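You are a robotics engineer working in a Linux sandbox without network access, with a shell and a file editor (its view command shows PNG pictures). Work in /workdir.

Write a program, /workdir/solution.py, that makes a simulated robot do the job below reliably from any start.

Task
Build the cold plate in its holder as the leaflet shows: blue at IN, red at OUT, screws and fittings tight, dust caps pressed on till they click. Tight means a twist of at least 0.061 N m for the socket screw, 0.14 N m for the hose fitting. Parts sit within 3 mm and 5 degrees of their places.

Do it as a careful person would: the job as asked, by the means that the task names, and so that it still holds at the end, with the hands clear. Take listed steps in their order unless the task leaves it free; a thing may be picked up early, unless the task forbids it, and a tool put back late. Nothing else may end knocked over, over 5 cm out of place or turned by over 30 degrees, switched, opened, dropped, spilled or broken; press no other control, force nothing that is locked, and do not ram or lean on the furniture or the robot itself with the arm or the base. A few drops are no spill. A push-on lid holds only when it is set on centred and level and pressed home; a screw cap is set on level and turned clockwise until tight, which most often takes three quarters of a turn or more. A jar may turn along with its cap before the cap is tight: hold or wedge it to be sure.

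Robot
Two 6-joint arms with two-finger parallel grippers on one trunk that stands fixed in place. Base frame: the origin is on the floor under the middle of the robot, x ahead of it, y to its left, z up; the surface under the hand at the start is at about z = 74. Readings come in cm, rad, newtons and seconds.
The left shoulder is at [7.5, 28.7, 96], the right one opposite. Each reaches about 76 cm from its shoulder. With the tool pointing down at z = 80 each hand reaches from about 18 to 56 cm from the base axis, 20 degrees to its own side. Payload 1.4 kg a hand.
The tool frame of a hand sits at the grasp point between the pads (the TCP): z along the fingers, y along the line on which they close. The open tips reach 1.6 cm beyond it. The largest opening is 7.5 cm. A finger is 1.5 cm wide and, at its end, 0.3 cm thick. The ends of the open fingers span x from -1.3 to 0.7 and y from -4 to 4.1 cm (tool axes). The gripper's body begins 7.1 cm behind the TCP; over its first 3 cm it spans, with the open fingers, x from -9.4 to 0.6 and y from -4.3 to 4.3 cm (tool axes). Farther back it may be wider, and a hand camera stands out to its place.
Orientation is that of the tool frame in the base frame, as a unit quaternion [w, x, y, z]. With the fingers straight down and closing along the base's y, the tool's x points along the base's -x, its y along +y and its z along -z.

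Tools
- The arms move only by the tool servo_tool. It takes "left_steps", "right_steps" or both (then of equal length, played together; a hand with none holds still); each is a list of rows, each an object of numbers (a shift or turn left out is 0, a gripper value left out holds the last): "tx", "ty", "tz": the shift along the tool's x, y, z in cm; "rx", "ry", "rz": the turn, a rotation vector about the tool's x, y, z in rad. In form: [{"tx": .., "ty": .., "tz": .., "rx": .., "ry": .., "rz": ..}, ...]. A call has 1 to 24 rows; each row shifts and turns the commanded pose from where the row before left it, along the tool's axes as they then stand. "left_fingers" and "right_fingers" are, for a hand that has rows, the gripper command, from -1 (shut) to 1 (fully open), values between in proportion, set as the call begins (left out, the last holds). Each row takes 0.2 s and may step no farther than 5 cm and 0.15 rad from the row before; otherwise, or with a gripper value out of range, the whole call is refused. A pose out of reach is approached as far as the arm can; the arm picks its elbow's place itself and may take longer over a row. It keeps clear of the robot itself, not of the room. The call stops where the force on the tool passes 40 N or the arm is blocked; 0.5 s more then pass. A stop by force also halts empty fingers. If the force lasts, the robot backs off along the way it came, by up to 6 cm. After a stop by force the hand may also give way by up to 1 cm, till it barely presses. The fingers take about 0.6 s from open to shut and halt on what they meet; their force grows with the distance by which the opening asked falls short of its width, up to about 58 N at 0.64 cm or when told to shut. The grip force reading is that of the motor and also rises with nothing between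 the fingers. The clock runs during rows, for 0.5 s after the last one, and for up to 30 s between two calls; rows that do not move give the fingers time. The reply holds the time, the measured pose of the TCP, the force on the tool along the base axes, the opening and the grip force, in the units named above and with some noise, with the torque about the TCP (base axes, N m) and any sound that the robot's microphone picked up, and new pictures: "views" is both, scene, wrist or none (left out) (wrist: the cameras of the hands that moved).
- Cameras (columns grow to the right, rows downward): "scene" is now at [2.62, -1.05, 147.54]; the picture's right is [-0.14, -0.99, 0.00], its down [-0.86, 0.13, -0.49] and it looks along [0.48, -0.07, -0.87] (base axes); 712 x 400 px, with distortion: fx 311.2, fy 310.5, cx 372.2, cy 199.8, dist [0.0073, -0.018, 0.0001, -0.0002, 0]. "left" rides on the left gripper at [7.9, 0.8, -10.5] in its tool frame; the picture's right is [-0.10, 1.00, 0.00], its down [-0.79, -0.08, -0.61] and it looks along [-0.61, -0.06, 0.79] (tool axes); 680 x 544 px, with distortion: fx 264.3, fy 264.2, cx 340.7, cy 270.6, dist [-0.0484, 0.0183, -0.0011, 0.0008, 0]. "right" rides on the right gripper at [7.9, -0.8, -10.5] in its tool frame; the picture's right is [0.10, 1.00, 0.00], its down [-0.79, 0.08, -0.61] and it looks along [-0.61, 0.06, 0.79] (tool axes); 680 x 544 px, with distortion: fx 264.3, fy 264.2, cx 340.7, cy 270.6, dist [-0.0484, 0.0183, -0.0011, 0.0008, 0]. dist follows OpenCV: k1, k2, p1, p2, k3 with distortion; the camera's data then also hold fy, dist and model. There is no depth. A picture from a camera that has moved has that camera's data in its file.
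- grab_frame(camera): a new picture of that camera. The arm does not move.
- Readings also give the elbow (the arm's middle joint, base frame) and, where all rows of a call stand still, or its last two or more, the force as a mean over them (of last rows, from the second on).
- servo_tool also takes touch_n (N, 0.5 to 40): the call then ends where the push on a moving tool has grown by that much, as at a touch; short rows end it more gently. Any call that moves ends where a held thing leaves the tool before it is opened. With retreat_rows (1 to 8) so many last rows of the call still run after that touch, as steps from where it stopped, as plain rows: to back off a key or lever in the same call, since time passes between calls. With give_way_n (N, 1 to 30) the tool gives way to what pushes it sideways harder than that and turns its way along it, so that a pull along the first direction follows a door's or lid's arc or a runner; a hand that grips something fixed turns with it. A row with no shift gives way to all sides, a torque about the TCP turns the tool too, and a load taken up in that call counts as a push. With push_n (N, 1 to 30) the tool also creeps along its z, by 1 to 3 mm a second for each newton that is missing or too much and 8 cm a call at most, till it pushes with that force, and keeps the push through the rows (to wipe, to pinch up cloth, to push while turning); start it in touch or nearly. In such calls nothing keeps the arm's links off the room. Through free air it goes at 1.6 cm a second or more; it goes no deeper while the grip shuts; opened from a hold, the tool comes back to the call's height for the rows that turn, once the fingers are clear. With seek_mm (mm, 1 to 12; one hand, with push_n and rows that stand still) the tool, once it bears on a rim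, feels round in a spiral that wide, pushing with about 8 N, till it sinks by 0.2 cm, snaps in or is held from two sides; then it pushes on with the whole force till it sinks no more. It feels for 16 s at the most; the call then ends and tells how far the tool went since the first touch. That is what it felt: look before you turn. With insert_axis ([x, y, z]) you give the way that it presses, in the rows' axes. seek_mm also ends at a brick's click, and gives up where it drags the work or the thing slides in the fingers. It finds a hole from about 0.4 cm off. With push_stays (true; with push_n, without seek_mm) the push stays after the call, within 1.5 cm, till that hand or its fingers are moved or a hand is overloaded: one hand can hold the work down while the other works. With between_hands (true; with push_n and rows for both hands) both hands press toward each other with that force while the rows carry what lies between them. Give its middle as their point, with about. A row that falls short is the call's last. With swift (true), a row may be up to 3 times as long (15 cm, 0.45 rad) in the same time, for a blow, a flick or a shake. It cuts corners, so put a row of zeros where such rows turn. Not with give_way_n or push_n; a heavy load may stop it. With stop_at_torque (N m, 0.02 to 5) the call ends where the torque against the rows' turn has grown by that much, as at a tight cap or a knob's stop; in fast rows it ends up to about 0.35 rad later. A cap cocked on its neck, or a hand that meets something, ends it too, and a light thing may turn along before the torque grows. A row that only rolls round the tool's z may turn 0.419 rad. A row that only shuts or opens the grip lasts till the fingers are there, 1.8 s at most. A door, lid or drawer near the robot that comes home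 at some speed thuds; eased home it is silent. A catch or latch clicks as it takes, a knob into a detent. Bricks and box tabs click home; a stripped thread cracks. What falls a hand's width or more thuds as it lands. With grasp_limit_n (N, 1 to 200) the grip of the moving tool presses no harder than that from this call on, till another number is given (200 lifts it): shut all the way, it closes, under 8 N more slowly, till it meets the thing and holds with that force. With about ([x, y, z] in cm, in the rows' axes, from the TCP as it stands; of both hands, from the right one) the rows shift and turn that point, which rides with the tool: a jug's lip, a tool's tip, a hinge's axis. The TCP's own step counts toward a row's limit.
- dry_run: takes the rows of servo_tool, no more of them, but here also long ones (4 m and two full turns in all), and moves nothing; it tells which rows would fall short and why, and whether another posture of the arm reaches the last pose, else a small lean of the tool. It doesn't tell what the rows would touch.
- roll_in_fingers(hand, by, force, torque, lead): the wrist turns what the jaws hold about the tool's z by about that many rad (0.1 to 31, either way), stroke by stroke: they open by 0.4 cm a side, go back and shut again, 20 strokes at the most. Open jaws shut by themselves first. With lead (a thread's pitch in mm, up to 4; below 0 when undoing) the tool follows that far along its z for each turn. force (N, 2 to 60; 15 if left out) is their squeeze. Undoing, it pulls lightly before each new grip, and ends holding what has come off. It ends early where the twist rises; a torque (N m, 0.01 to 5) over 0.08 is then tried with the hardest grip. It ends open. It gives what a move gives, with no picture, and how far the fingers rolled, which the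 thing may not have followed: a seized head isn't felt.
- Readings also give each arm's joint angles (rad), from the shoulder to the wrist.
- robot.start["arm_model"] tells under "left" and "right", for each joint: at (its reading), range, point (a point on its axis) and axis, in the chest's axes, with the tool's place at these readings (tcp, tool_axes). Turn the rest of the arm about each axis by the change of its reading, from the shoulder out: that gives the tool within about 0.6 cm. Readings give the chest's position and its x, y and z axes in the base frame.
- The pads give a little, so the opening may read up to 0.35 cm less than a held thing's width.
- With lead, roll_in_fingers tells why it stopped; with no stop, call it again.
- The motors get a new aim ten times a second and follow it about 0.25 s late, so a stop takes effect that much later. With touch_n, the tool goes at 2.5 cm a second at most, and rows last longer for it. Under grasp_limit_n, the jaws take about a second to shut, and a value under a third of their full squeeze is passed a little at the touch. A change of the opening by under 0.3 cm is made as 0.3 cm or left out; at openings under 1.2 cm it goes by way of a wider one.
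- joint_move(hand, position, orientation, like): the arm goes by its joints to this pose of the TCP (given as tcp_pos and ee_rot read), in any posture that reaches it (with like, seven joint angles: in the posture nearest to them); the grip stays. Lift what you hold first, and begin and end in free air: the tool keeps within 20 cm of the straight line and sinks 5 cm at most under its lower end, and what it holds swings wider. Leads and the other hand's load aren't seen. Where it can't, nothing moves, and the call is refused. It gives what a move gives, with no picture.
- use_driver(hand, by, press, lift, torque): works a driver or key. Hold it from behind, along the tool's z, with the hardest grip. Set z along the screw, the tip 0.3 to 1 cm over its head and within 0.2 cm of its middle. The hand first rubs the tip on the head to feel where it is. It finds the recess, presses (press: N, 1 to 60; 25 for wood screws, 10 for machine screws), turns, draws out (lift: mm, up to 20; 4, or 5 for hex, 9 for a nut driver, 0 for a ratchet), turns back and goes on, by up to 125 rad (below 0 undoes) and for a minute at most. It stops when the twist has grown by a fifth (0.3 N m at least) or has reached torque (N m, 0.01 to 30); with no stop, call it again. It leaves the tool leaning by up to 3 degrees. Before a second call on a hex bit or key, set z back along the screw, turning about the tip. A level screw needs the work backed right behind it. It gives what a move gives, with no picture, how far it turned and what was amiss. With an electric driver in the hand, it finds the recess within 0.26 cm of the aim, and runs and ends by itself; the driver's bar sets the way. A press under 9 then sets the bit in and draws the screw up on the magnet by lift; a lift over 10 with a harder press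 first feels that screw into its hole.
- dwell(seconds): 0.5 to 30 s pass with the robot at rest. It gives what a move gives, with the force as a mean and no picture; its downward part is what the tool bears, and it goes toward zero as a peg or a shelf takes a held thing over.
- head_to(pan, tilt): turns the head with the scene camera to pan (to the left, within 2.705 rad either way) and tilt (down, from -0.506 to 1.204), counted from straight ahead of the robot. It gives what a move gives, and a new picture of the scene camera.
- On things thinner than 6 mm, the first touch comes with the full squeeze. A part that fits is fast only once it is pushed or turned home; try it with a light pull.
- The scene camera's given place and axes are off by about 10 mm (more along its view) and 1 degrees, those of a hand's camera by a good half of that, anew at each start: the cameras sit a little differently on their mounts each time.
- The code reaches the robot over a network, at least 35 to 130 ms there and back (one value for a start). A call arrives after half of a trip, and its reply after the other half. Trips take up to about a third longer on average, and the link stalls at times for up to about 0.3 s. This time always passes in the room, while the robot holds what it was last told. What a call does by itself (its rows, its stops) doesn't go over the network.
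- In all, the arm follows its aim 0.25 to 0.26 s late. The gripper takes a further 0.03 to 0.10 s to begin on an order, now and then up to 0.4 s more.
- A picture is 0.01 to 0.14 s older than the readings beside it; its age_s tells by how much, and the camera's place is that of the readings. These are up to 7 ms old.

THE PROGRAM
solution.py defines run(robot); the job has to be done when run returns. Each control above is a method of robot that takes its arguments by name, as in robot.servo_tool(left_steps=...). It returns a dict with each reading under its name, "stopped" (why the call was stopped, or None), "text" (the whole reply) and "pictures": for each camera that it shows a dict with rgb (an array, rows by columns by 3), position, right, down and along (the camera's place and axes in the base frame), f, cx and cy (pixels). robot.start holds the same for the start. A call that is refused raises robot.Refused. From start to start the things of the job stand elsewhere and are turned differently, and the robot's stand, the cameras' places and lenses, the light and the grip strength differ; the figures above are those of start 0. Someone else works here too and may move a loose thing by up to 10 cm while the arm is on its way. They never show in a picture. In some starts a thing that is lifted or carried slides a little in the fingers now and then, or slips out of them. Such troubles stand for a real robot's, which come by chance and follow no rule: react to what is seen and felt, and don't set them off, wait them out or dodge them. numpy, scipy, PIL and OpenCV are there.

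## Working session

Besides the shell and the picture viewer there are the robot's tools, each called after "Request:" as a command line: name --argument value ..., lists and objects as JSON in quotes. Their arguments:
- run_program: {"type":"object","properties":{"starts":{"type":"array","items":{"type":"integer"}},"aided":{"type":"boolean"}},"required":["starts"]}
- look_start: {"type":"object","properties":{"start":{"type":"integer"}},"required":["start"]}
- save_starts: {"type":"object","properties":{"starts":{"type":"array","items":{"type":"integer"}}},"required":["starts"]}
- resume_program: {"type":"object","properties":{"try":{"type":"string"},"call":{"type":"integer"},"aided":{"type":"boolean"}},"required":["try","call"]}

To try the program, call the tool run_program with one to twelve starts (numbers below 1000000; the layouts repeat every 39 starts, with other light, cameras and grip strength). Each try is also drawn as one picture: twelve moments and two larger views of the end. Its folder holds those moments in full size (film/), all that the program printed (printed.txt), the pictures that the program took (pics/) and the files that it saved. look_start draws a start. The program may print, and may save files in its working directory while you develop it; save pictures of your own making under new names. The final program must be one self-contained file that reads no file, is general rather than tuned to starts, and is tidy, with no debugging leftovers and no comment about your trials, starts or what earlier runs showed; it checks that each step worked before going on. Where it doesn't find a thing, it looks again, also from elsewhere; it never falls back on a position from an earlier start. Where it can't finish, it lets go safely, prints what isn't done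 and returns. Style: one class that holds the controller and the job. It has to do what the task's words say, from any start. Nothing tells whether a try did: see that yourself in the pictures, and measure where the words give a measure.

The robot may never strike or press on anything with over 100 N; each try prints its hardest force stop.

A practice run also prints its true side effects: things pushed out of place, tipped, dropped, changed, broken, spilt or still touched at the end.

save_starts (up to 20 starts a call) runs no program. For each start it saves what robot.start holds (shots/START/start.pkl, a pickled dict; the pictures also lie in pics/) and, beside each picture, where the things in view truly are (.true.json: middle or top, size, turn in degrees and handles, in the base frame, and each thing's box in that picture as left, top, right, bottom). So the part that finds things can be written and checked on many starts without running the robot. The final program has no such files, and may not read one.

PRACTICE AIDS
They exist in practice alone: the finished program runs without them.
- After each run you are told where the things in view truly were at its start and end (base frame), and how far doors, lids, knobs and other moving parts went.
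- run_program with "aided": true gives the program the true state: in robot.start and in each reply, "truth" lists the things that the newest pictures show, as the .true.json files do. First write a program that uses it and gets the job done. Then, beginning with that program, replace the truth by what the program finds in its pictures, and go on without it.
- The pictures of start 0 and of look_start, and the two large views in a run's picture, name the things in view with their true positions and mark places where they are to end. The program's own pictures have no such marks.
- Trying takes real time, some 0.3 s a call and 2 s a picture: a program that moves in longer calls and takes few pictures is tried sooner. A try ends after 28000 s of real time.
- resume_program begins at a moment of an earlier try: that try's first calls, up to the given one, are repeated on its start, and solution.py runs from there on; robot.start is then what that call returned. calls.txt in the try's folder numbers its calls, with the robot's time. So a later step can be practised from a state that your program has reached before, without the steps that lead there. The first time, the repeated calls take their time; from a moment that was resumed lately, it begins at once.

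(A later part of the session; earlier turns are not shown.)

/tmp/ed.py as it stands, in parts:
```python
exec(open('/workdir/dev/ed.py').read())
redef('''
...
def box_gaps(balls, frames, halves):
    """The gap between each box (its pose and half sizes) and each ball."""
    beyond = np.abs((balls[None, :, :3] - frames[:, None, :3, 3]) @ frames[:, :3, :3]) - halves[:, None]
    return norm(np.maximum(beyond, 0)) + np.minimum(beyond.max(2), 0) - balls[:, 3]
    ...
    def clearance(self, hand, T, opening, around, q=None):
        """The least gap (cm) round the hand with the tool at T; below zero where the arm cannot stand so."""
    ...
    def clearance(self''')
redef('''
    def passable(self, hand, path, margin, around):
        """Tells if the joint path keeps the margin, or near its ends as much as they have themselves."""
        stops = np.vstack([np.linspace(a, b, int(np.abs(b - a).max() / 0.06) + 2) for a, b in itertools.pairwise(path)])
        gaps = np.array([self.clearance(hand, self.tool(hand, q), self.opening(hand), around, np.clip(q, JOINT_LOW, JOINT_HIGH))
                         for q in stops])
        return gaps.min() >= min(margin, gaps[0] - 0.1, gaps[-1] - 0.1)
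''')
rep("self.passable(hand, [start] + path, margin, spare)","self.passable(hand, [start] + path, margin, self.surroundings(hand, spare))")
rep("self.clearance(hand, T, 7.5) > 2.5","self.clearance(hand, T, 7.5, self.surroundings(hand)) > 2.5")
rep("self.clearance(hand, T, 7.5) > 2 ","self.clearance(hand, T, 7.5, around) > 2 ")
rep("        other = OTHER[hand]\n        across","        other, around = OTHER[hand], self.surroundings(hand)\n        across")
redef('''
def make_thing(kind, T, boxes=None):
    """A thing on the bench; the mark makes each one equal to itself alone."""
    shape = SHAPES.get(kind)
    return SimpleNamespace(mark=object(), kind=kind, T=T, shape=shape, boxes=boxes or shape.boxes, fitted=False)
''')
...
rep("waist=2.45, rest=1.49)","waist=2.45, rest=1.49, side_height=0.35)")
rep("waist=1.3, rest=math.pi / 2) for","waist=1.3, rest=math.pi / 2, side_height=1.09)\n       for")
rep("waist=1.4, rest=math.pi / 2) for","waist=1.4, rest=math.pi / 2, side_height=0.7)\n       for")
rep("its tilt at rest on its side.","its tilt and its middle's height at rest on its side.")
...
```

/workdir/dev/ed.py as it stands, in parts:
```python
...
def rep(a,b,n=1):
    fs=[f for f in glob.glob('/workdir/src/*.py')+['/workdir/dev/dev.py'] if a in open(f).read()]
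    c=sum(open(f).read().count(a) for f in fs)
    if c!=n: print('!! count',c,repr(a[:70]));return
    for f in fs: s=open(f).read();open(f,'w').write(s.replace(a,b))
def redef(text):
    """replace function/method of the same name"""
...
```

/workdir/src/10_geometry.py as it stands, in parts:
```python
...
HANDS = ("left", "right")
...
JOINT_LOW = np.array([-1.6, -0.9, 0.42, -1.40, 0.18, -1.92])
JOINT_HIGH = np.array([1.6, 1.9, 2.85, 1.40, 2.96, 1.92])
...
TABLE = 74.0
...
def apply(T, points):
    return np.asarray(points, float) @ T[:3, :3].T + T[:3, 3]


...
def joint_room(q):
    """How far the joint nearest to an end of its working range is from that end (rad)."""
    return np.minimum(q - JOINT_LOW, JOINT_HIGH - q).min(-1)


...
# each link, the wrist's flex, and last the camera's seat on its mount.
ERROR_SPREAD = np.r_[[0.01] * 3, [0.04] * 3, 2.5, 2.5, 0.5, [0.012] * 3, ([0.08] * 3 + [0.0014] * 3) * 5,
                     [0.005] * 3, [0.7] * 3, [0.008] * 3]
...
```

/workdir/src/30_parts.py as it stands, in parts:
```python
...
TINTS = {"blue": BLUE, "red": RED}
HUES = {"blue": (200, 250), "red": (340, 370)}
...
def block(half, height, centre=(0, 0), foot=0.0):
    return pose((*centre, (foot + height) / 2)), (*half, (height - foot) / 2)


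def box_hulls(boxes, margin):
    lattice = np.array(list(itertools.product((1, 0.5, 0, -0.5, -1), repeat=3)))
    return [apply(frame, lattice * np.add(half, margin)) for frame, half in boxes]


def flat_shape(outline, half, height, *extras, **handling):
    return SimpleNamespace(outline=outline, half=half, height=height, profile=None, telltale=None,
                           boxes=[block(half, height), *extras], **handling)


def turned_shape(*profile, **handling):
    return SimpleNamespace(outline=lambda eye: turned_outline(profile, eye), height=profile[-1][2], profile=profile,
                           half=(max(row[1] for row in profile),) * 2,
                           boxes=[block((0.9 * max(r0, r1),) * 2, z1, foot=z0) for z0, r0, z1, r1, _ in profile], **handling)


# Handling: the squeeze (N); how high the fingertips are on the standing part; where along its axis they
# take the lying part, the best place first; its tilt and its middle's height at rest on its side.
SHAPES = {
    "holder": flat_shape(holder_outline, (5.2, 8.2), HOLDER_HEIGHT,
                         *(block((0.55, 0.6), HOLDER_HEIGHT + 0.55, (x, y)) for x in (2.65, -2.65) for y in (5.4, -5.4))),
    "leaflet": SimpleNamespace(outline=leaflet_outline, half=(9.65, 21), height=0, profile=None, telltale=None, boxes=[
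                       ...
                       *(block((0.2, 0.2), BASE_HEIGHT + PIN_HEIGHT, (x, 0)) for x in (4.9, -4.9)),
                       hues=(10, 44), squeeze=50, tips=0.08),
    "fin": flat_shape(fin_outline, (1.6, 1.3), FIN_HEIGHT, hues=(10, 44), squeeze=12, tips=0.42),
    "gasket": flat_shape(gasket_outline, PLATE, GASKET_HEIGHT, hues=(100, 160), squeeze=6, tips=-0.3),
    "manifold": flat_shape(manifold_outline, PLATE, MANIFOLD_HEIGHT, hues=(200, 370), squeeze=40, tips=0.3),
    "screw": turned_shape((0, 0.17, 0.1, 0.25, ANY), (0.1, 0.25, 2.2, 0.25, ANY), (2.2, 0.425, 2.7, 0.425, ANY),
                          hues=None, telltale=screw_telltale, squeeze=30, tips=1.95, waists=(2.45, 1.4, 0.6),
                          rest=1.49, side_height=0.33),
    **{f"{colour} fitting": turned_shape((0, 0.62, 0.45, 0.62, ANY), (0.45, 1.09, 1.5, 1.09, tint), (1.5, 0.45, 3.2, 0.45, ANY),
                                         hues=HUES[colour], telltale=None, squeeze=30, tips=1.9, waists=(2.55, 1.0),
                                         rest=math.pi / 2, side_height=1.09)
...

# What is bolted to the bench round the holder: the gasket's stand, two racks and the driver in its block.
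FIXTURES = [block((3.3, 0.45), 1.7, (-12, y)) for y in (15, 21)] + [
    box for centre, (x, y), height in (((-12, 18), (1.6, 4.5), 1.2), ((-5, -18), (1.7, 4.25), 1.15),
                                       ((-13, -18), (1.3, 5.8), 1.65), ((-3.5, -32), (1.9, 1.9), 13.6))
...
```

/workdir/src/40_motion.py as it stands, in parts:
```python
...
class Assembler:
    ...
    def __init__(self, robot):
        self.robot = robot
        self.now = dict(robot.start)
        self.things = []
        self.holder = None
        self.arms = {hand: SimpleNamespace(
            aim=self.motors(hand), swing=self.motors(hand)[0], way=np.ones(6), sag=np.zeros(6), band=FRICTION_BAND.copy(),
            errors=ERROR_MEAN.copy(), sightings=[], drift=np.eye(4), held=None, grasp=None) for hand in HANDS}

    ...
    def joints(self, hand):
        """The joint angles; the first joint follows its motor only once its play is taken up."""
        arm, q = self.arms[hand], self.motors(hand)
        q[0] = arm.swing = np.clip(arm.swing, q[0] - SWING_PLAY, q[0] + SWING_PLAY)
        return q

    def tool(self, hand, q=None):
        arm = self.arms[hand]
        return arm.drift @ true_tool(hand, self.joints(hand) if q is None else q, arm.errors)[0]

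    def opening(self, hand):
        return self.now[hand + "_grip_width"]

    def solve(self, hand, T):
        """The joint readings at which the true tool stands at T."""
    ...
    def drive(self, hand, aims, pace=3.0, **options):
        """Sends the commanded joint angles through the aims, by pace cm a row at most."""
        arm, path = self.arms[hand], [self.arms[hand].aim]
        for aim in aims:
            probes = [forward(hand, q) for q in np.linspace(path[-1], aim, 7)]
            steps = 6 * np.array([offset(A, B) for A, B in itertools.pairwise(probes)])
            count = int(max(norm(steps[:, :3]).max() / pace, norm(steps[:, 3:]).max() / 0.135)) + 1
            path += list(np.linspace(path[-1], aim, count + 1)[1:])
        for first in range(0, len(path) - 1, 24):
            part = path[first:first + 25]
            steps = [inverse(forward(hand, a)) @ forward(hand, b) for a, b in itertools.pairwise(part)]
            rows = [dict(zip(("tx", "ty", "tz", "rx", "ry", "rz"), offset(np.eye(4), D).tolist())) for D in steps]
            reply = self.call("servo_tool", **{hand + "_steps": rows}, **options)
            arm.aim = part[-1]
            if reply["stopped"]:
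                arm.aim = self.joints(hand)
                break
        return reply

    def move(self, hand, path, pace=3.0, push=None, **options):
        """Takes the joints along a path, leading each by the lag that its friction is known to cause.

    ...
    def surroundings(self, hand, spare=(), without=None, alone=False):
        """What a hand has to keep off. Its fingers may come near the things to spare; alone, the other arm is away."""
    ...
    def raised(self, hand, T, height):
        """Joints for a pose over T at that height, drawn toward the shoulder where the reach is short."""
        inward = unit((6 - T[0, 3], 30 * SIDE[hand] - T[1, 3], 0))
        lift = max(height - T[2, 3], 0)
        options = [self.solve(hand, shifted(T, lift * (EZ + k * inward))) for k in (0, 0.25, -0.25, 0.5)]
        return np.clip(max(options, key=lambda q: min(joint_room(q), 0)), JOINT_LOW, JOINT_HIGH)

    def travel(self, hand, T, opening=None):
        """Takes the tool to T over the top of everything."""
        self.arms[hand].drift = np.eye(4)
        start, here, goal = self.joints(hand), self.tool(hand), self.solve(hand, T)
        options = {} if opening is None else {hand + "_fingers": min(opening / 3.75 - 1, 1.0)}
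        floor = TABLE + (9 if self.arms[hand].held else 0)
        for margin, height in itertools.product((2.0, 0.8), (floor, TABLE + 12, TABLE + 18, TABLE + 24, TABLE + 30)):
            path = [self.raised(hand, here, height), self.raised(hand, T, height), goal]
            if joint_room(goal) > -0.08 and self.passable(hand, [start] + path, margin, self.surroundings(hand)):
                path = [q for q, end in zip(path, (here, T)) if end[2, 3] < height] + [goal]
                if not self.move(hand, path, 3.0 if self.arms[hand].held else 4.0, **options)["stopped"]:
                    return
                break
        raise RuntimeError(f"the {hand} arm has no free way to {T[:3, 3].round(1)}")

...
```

```bash
cd /workdir && for f in e7 e8 e10 e11 e12 e13; do echo "--- $f"; cat dev/$f.py; done; cat dev/ed.py dev/build.py dev/o2.py dev/sv.py dev/sv_all.py; cat dev/pl.py dev/plall.sh
```

```text
--- e7
def main(s):
    s.restore('/workdir/runs/022_start8/ck_fin.pkl')
    get=lambda k:[t for t in s.things if t.kind==k and not t.fitted][0]
    t=[t for t in s.things if t.kind=='base'][0]
    seat=flat(*t.T[:2,3],74.8,-np.pi/2+wrap(yaw_of(t.T[:3,0])+np.pi/2,np.pi))
    for k,rel,gate,up in(('gasket',(0,0,.75),1.15,.4),('manifold',(0,0,.95),.95,0)):
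        t=get(k);s.inspect(t);goals=[seat@flat(*rel,y) for y in ((0,) if k=='manifold' else (0,np.pi))]
        p=s.plan(t,goals,[x for x in s.things if x.fitted]+[s.holder]);h=p.hand;a=s.arms[h]
        assert s.take(t,p)
        s.travel(h,shifted(p.goal,3.5*EZ)@inverse(s.arms[h].grasp))
        s.line_up(h,p.goal,(gate+.2,gate))
        if k=='fin':
            T=p.goal@inverse(a.grasp);rep=lambda w:(s.say(w,fo(p.goal,s.tool(h)@a.grasp),s.now[h+'_wrist_force']),tr(s,h,[k]))
            s.slide(h,T,.25,push=0);rep('down')
            for r,F in((.1,2),(.2,2),(.3,3),(.15,8),(.15,14)):
                z=s.tool(h)[2,3]-T[2,3];s.circle(h,shifted(T,z*EZ),r,F);rep((r,F))
        else: s.lower(h,shifted(p.goal,EZ*up),near=.3 if k=='gasket' else .1)
        s.release(h);t.T=p.goal
        s.travel(h,s.outlook(h,seat[:3,3],s.bearing(h,seat[:3,3]),.2,9),**{h+'_fingers':1.})
        v=s.anchor(h,s.look(h));f=s.match(t,[v],[t.T],.5,(.3,.3,.3,.05,.05,.05));t.fitted=True
        tr(s,h,[k])
        s.checkpoint(k)
--- e8
def main(s):
    s.restore('/workdir/runs/024_start8/ck_over.pkl');h='right';o='left';a=s.arms[h];t=a.held
    M=[t for t in s.things if t.kind=='manifold'][0]
    goal=flat(*apply(M.T,(4.8,-2,1.6)),rad(99));c=goal[:3,3]
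    rep=lambda w:(s.say(w,fo(goal,s.tool(h)@a.grasp),s.now[h+'_wrist_force']),tr(s,h,['screw']))
    s.slide(h,shifted(s.tool(h),.5*EZ))
    s.say(s.witness(o,c),fm(s.tool(o)))
    def stereo():
        vs=[s.anchor(x,s.look(x)) for x in(o,h)];tool=vs[1].tool
        basis=lever(t.T[:3,3]-apply(tool,1.2*EZ))@np.kron(np.eye(2),tool[:3,:3])
        f=fit_pose(vs,t.T,s.outline(t),(.2,.1,.2,.03,.1,.02),(6,3,2,2),basis);s.say('stereo',round(f.score,2),f.count,fo(t.T,f.T),'| at',fo(goal,f.T))
        t.T=f.T;a.grasp=inverse(tool)@f.T
    stereo()
    for i in range(5):
        s.settle(h,shifted(goal,.25*EZ)@inverse(a.grasp),.06,a.grasp[:3,3],0)
        stereo()
        s.sink(h,.8);rep('sunk')
        if i<4:s.slide(h,shifted(s.tool(h),1.2*EZ),.5,push=0)
    s.release(h);tr(s,h,['screw']);t.T=shifted(goal,-1.8*EZ);t.fitted=True
    s.look(h);s.look(o)
    s.checkpoint('in')
--- e10
def main(s):
    s.restore('/workdir/runs/032_start8/ck_t8.pkl');h='right';a=s.arms[h]
    M=[t for t in s.things if t.kind=='manifold'][0];t=[t for t in s.things if t.kind=='screw' and t.fitted][0]
    c=apply(M.T,(4.8,-2,1.6));r=s.bearing(h,c)
    lean=.6;G=lambda x,z=.08:grip_pose(c,c[2]+z,r+x,lean)
    def yaw():
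        s.call('grab_frame',camera=h);return [x['yaw'] for x in s.now['truth'] if x['name']=='socket screw' and norm(x['centre']-c)<3]
    def tq(): return [s.call('dwell',seconds=.5)[h+'_ft_torque'][2] for _ in range(3)]
    xs=np.linspace(1.1,-1.1,18)
    for i in range(4):
        w=s.set_fingers(h,0,200)
        for part in ([xs[1:7],xs[7:13],xs[13:]] if i<2 else [xs[1:7]]+[[x] for x in xs[7:]] if i==2 else [[x] for x in xs[1:9]]):
            o=s.move(h,[s.solve(h,G(x)) for x in part],push=0)
            s.say(i,round(np.degrees(part[-1])),s.opening(h),s.now[h+'_gripper_force'],fo(G(part[-1]),s.tool(h)),s.now[h+'_ft_torque'][2],tq(),s.now[h+'_mean force'],yaw() if i>1 else '')
            if o['stopped']:break
        s.set_fingers(h,1.8);s.move(h,[s.solve(h,G(x)) for x in xs[::-1] if x>=part[-1]])
    s.slide(h,G(1.1,3));s.say(yaw());s.checkpoint('tight')
--- e11
def main(s):
    s.restore('/workdir/runs/033_start8/ck_tight.pkl')
    M=[t for t in s.things if t.kind=='manifold'][0]
    t=min([t for t in s.things if 'fitting' in t.kind],key=lambda t:norm(middle(t)-(41.4,5.9,75)))
    goals=[M.T@flat(-2.4,0,1.5,y) for y in np.arange(0,6.28,.262)]
    for leg in range(3):
        s.inspect(t);g,p=s.plan(t,goals);h=g.hand;a=s.arms[h];o=OTHER[h]
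        assert s.take(t,g)
        s.check_grasp(h,s.look(h))
        if p is None:break
        T=p@g.hold;s.travel(h,shifted(T,2*EZ));s.settle(h,shifted(T,.3*EZ),.4);s.lower(h,T[2,3]-.1,.4);s.release(h,1.2);t.T=p
    ar=s.surroundings(h,[x for x in s.things if x.fitted],alone=True)
    goal=max(goals,key=lambda G:s.ease(h,G@inverse(a.grasp),2.8,ar));goal=shifted(goal,.1*EZ);c=goal[:3,3]
    s.travel(h,shifted(goal,2.5*EZ)@inverse(a.grasp));s.check_grasp(h,s.anchor(h,s.look(h)));s.slide(h,shifted(goal,.9*EZ)@inverse(a.grasp))
    rep=lambda w:(s.say(w,fo(goal,s.tool(h)@a.grasp),s.now[h+'_wrist_force']),tr(s,o,['blue fitting']))
    s.say(s.witness(o,c));s.say(s.line_up(h,shifted(goal,.25*EZ),[o,h],.06));rep('lined')
    s.lower(h,s.tool(h)[2,3]-.75);rep('down');s.checkpoint('down')
    r=s.bearing(h,c)
    for lean in (.3,.45,.6,.75,.9,1):
        s.say(lean,''.join('#' if s.ease(h,grip_pose(c,c[2]+.3,r+x,lean),3.2,ar)>0 else '.' for x in np.arange(-2,2.01,.1)))
    s.release(h);tr(s,o,['blue fitting']);t.fitted=True;s.look(o);s.checkpoint('in')
--- e12
def main(s):
    s.restore('/workdir/runs/035_start8/ck_in.pkl');h='left';a=s.arms[h]
    M=[t for t in s.things if t.kind=='manifold'][0]
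    c=apply(M.T,(-2.4,0,1.6));r=s.bearing(h,c);s.park('right')
    lean=.35;G=lambda x,z=.25:grip_pose(c,c[2]+z,r+x,lean)
    def yaw():
        s.call('grab_frame',camera=h);return [(x['yaw'],x['tilt'],x['foot_top_z']) for x in s.now['truth'] if x['name']=='hose fitting' and norm(x['centre']-c)<3]
    xs=np.linspace(1.4,-1.4,22)
    s.travel(h,G(1.4,4),3.4);s.anchor(h,s.look(h));s.settle(h,G(1.4),.1,PINCH,0)
    for i in range(9):
        w=s.set_fingers(h,0,30 if i<6 else 200)
        for part in ([xs[1:]] if i<6 else [xs[1:14]]+[[x] for x in xs[14:]] if i==6 else [[x] for x in xs[1:8]] if i==7 else [xs[1:]]):
            o=s.move(h,[s.solve(h,G(x)) for x in part],push=0,**(dict(stop_at_torque=.12) if i in(3,4,8) else {}))
            s.say(i,round(np.degrees(part[-1])),s.opening(h),s.now[h+'_gripper_force'],fo(G(part[-1]),s.tool(h)),s.now[h+'_ft_torque'][2],s.call('dwell',seconds=.5)[h+'_ft_torque'][2],yaw() if i>4 else '')
            if o['stopped']:break
        s.set_fingers(h,3.4)
        if i<8:s.move(h,[s.solve(h,G(x)) for x in xs[::-1] if x>=part[-1]])
    s.slide(h,shifted(s.tool(h),4*EZ));s.say(yaw());s.checkpoint('tight')
--- e13
def main(s):
    s.truth_survey();H=s.holder.T[:3,3]
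    for pan,tilt in((.3,.8),):
        o=s.call('head_to',pan=pan,tilt=tilt);s.keep(make_view(o['pictures']['scene']),hand='scene')
    s.say([(t['name'][:4],t['centre']-H,t['size'],t['yaw']) for t in o['truth'] if 'leaflet' in t['name']])
    for h in HANDS:
        s.calibrate(h)
        for x,y in((6,10),(-12,10),(-12,32),(6,32)):
            T=s.outlook(h,H+(x,y*SIDE[h]+3,0),0,-.2,15)
            if T is None: s.say('none',x,y);continue
            s.travel(h,T);s.look(h);s.say('SURVEY',h,x,y,fm(T))
        s.park(h)
    s.checkpoint('cal')
import glob
def rep(a,b,n=1):
    fs=[f for f in glob.glob('/workdir/src/*.py')+['/workdir/dev/dev.py'] if a in open(f).read()]
    c=sum(open(f).read().count(a) for f in fs)
    if c!=n: print('!! count',c,repr(a[:70]));return
    for f in fs: s=open(f).read();open(f,'w').write(s.replace(a,b))
def redef(text):
    """replace function/method of the same name"""
    import re
    text=text.strip('\n')+'\n';m=re.search(r'^( *)def (\w+)\(',text,re.M);ind,name=m.groups()
    for f in sorted(glob.glob('/workdir/src/*.py')):
        L=open(f).read().split('\n')
        for i,l in enumerate(L):
            if l.startswith(f'{ind}def {name}('):
                j=i+1
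                while j<len(L) and (not L[j].strip() or L[j].startswith(ind+' ')): j+=1
                while not L[j-1].strip(): j-=1
                if L[i-1].strip().startswith('@'): i-=1
                open(f,'w').write('\n'.join(L[:i]+text.split('\n')[:-1]+L[j:]));return
    print('!! no def',name)
import sys,glob,symtable,builtins,re
s=''.join(open(f).read() for f in sorted(glob.glob('/workdir/src/*.py'))+sys.argv[1:])
compile(s,'solution.py','exec');top=symtable.symtable(s,'s','exec')
known={x.get_name() for x in top.get_symbols() if x.is_assigned() or x.is_imported() or x.is_namespace()}|set(dir(builtins))
def walk(t):
    for x in t.get_symbols():
        if x.is_global() and x.is_referenced() and x.get_name() not in known: print('UNDEFINED',x.get_name(),'in',t.get_name())
    for c in t.get_children():walk(c)
walk(top)
for m in set(re.findall(r'self\.(\w+)\(',s)):
    if f'def {m}(' not in s: print('NO METHOD',m)
open('/workdir/solution.py','w').write(s);print('built',s.count('\n'),'lines')
# offline helpers v2
import sys,glob,pickle,os,time
_o=open('/workdir/dev/off.py').read()
for _f in sorted(glob.glob('/workdir/src/*.py'))+['/workdir/dev/dev.py']: globals().setdefault('_s',[]).append(open(_f).read())
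exec(''.join(_s))
exec(_o[_o.index('def proj'):].replace("exec(open('/workdir/src/20_vision.py').read())",''))
def lv(f):
    d=pickle.load(open(f,'rb'));rgb=cv2.imdecode(d['png'],1)
    v=make_view(dict(rgb=rgb,f=d['f'][0],fy=d['f'][1],cx=d['c'][0],cy=d['c'][1],dist=d['dist']),d['T']);vars(v).update(d);v.rgb=rgb;v.hidden=cv2.imdecode(d['mask'],0);return v
def vfiles(run): return sorted(glob.glob(f'/workdir/runs/{run}/v/*.pkl'),key=lambda f:(os.path.dirname(f),int(os.path.basename(f)[:-4])))
def meta(f): return pickle.load(open(f,'rb'))
def label(im,t): cv2.putText(im,str(t),(2,12),0,.42,(255,0,255));return im
def survey_files(d): return [f"{d}/v/{l.split(']')[0][1:]}.pkl" for l in open(d+'/o.txt') if 'SURVEY' in l]
exec(open('/workdir/dev/o2.py').read())
import json
def alltruth(n):
    seen={}
    for c in ['scene','right','left']:
        for t in json.load(open(f'/workdir/shots/{n%39}/pics/000_{c}.true.json'))['things']: seen[(t['name'],tuple(t.get('centre',t.get('top',[]))))]=t
    return list(seen.values())
def bench(d):
    v=lv(d+'/v/3.pkl');s=Dev(SimpleNamespace(start=pickle.load(open('/workdir/shots/0/start.pkl','rb'))));s.say=lambda *a:None
    pic=dict(rgb=v.rgb,f=v.f[0],fy=v.f[1],cx=v.c[0],cy=v.c[1],dist=v.dist,position=v.T[:3,3],right=v.T[:3,0],down=v.T[:3,1],along=v.T[:3,2])
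    s.call=lambda *a,**k:dict(pictures=dict(scene=pic));s.find_bench()
    H=np.array([t['centre'] for t in v.truth if 'gasket' in t['name']][0])*[1,1,0]+[12,-18,74]
    return s,v,H
exec(open('/workdir/dev/sv.py').read())
for d in sorted(glob.glob('/workdir/runs/038_*'))[int(sys.argv[1])::2]:
    t0=time.time();s,v,H=bench(d);F=pose(H)@inverse(s.holder.T)
    for t in s.things:t.T=F@t.T
    L=[t['centre'] for t in v.truth+alltruth(int(d[-2:])) if 'cold' in t['name']];out=[f'L{norm(s.things[2].T[:2,3]-L[0][:2]):.1f}' if L else '']
    def trace(kind,fits):
        cs=np.array([t['centre'] for t in v.truth if KIND.get(t['name'],'?').split()[-1]==kind.split()[-1]])
        w=[]
        for f in sorted(fits,key=lambda f:-f.score)[:PARTS[kind]+1+(kind=='screw')]:
            e=norm(cs[:,:2]-apply(f.T,EZ*SHAPES[kind].height/2)[:2]).min();w.append(f'{f.score*100:.0f}'+(f'e{f.ev*100:.0f}' if kind=='screw' else '')+('+' if e<.7 else ''))
        out.append(''.join(x[0] for x in kind.split())+':'+','.join(w))
    s.trace=trace;s.survey([lv(f) for f in survey_files(d)])
    print(d[-2:],*out,round(time.time()-t0),flush=True)
exec(open('/workdir/dev/o2.py').read())
import json
def world(n,seed=0):
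    rng=np.random.default_rng(n+100*seed);seen={}
    for c in ['scene','right','left']:
        for t in json.load(open(f'/workdir/shots/{n}/pics/000_{c}.true.json'))['things']: seen[(t['name'],tuple(t.get('centre',t.get('top',[]))))]=t
    tt=[t for t in seen.values() if 'centre' in t]
    for t in tt:
        if t['name']=='socket screw' or (seed and t['name'] in('dust cap','hose fitting')): t['yaw']=rng.uniform(-180,180)
    s=Dev(SimpleNamespace(start=pickle.load(open(f'/workdir/shots/{n}/start.pkl','rb'))));s.say=lambda *a:None
    s.from_truth(tt)
    for a in s.arms.values(): a.errors[:6]=rng.normal(size=6)*[.008,.008,.008,.035,.035,.035]
    return s
def jobs(s):
    seat=s.holder.T@flat(0,0,.8,-np.pi/2);two=(0,np.pi);many=np.arange(0,6.28,.262)
    yield 'base',[seat@flat(0,0,0,y) for y in two]
    for x in(2.1,-2.1): yield 'fin',[seat@flat(x,0,.5,y) for y in two]
    yield 'gasket',[seat@flat(0,0,.75,y) for y in two]
    yield 'manifold',[seat@flat(0,0,.95,0)]
    for x,y in SCREW_HOLES: yield 'screw',[seat@flat(x,y,2.55-.5,a) for a in many]
    for x in(2.4,-2.4): yield 'blue fitting',[seat@flat(x,0,2.55-.1,a) for a in many]
    for x in(2.4,-2.4): yield 'blue cap',[seat@flat(x,0,5.3-.5,a) for a in many]
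if __name__=='__main__':
  for n in eval(sys.argv[1]):
    s=world(n,int(sys.argv[2]));out=[];t0=time.time()
    for k,goals in jobs(s):
        ts=[t for t in s.things if t.kind==k and not t.fitted]
        if not ts: continue
        t=ts[0];w=k.split()[-1][0].upper().replace('F','f' if k=='fin' else 'F');c=middle(t)
        for leg in range(4):
            g,p=Assembler.plan(s,t,goals)
            if not g: w+=f'!!({c[0]:.0f},{c[1]:.0f})';break
            w+=f'{g.hand[0]}{np.degrees(g.lean):.0f}'+(f'({g.flaw:.1f})' if g.flaw>.4 else '')
            if p is None:break
            t.T=p;w+='^' if t.shape.profile and standing(t) else '>'
        t.T=goals[0] if not t.shape.profile else shifted(goals[0],EZ*{'screw':-1.7,'blue fitting':-.35,'blue cap':-1.2}[k]);t.fitted=True;out.append(w)
    print(n,s.holder.T[:2,3].round(),' '.join(out),f'{time.time()-t0:.0f}s',flush=True)
cd /workdir; (timeout 550 python dev/pl.py "range(0,20)" $1 > /tmp/a.txt 2>&1 & timeout 550 python dev/pl.py "range(20,39)" $1 > /tmp/b.txt 2>&1; wait); cat /tmp/a.txt /tmp/b.txt > /tmp/pl.txt
python - <<'E'
import re
t=open('/tmp/pl.txt').read()
if 'Traceback' in t: print(t[-700:])
for l in t.split('\n'):
    w=[x for x in l.split() if '!!' in x or re.search(r'\([1-9]\.',x) or x.count('>')+x.count('^')>1]
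    if w: print(l.split()[0],*w,l.split()[-1])
print('stagings',t.count('>'),t.count('^'))
E
```

```bash
cd /workdir && cp -r src /tmp/src_bak3 && cat > /tmp/p1.py <<'E'
exec(open('/workdir/dev/ed.py').read())
rep("2.5, 2.5, 0.5, [0.012] * 3,","2.5, 2.5, 0.5, 0.012, 0.012, 0.025,")
# ---- parts
rep("""# Handling: the squeeze (N); how high the fingertips are on the standing part; where along its axis they
# take the lying part, the best place first; its tilt and its middle's height at rest on its side.
""","""# Handling: the squeeze (N); how high the fingertips are on the standing part; where along its axis they
# take the lying part, the best place first; its tilt and its middle's height at rest on its side.
# Mounting, as heights over the seat: where it is lined up (gate), where it is let go (drop) and how far
# off it may be seen to end (slack). A push fit is pressed home in circles of a radius and a force each.
""")
rep("""    return SimpleNamespace(outline=outline, half=half, height=height, profile=None, telltale=None,
                           boxes=[block(half, height), *extras], **handling)""","""    return SimpleNamespace(outline=outline, half=half, height=height, profile=None, boxes=[block(half, height), *extras],
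                           **{"telltale": None, "drop": 0, "presses": (), **handling})""")
rep("""for z0, r0, z1, r1, _ in profile], **handling)""","""for z0, r0, z1, r1, _ in profile],
                           **{"telltale": None, "drop": 0, "presses": (), **handling})""")
rep("hues=(10, 44), squeeze=50, tips=0.08),","hues=(10, 44), squeeze=50, tips=0.08, gate=0.7, slack=0.25),")
rep("hues=(10, 44), squeeze=12, tips=0.42),","""hues=(10, 44), squeeze=12, tips=0.42, gate=0.45, slack=0.13,
                      presses=((0.1, 2), (0.2, 2), (0.3, 3), (0.15, 8), (0.15, 14))),""")
rep("squeeze=6, tips=-0.3),","squeeze=6, tips=-0.3,\n                         gate=1.15, drop=0.45, slack=0.35),")
rep("squeeze=40, tips=0.3),","squeeze=40, tips=0.3,\n                           gate=0.95, slack=0.25),")
rep("rest=1.49, side_height=0.33),","rest=1.49, side_height=0.33, gate=2.1, drop=1.25, slack=0.4),")
rep("hues=HUES[colour], telltale=None, squeeze=30,","hues=HUES[colour], squeeze=30,")
rep("rest=math.pi / 2, side_height=1.09)","rest=math.pi / 2, side_height=1.09, gate=0.3, drop=-0.1, slack=0.25)")
rep("rest=math.pi / 2, side_height=0.7)","""rest=math.pi / 2, side_height=0.7, gate=1.95, slack=0.15,
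                                     presses=((0.1, 2), (0.2, 3), (0.1, 8), (0.1, 15), (0.1, 22), (0.1, 30)))""")
rep("""    \"\"\"A thing on the bench; the mark makes each one equal to itself alone.\"\"\"""","""    \"\"\"A thing on the bench, sure once its pose is measured from near; the mark makes it equal to itself alone.\"\"\"""")
rep("boxes=boxes or shape.boxes, fitted=False)","boxes=boxes or shape.boxes, fitted=False, sure=False)")
rep("""

# What is bolted to the bench round""","""
# Threads: the twist that counts as tight (N m), the turns and the way down to there (cm), the width that the
# fingers turn it by, and how high over the manifold their tips stay.
THREADS = {"screw": SimpleNamespace(torque=0.061, turns=4.0, way=0.34, width=0.85, tips=0.1),
           **{f"{colour} fitting": SimpleNamespace(torque=0.14, turns=3.0, way=0.4, width=2.15, tips=0.25) for colour in TINTS}}

# What is bolted to the bench round""")
# ---- motion
rep("held=None, grasp=None) for hand in HANDS}","held=None, grip=None, grasp=None) for hand in HANDS}")
rep("""            if reply["stopped"]:
                arm.aim = self.joints(hand)
                break
        return reply
""","""            if reply["stopped"]:
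                arm.aim = self.joints(hand)
                break
        if arm.held and ("left the tool" in str(reply["stopped"]) or self.opening(hand) < 0.3 * arm.grip.width):
            raise RuntimeError(f"the {self.let_go(hand).kind} has slipped out of the fingers")
        return reply
""")
redef('''
    def passable(self, hand, path, margin, around):
        """Tells if hand and load keep the margin along the joint path, or near its ends as much as those have."""
        arm, gaps = self.arms[hand], []
        for q in np.vstack([np.linspace(a, b, int(np.abs(b - a).max() / 0.05) + 2) for a, b in itertools.pairwise(path)]):
            T = self.tool(hand, q)
            gaps.append(self.clearance(hand, T, self.opening(hand), around, np.clip(q, JOINT_LOW, JOINT_HIGH)))
            if arm.held:
                load = apply(T @ arm.grasp, np.vstack(box_hulls(arm.held.boxes, 0)))
                gaps[-1] = min(gaps[-1], load[:, 2].min() - TABLE,
                               box_gaps(np.c_[load, np.zeros(len(load))], around.frames, around.halves).min())
        return min(gaps) >= min(margin, gaps[0] - 0.1, gaps[-1] - 0.1)
''')
redef('''
    def travel(self, hand, T, opening=None):
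        """Takes the tool to T over the top of everything, and no higher than need be."""
        self.arms[hand].drift = np.eye(4)
        start, here, goal, around = self.joints(hand), self.tool(hand), self.solve(hand, T), self.surroundings(hand)
        options = {} if opening is None else {hand + "_fingers": min(opening / 3.75 - 1, 1.0)}
        for margin, height in itertools.product((2.0, 0.8), TABLE + np.array([6, 8, 10, 13, 18, 24, 30])):
            path = [self.raised(hand, end, height) for end in (here, T) if end[2, 3] < height] + [goal]
            if joint_room(goal) > -0.08 and self.passable(hand, [start] + path, margin, around):
                if not self.move(hand, path, 3.0 if self.arms[hand].held else 4.0, **options)["stopped"]:
                    return
                break
        raise RuntimeError(f"the {hand} arm has no free way to {T[:3, 3].round(1)}")
''')
E
python /tmp/p1.py; grep -h "STOPPED" runs/03*/o.txt | cut -c1-200 | sort -k2 | uniq -f1 | head
```

```text
[440] STOPPED stopped in row 14 (right hand): the held thing left the tool; the commanded pose is now the measured one
[649] STOPPED stopped in row 15 (left hand): the torque grew by the amount asked; the commanded pose is now the measured one
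[428] STOPPED stopped in row 15 (right hand): the held thing left the tool; the commanded pose is now the measured one
[422] STOPPED stopped in row 16 (right hand): the held thing left the tool; the commanded pose is now the measured one
[721] STOPPED stopped in row 2 (left hand): the torque grew by the amount asked; the commanded pose is now the measured one
[446] STOPPED stopped in row 9 (right hand): the held thing left the tool; the commanded pose is now the measured one
```

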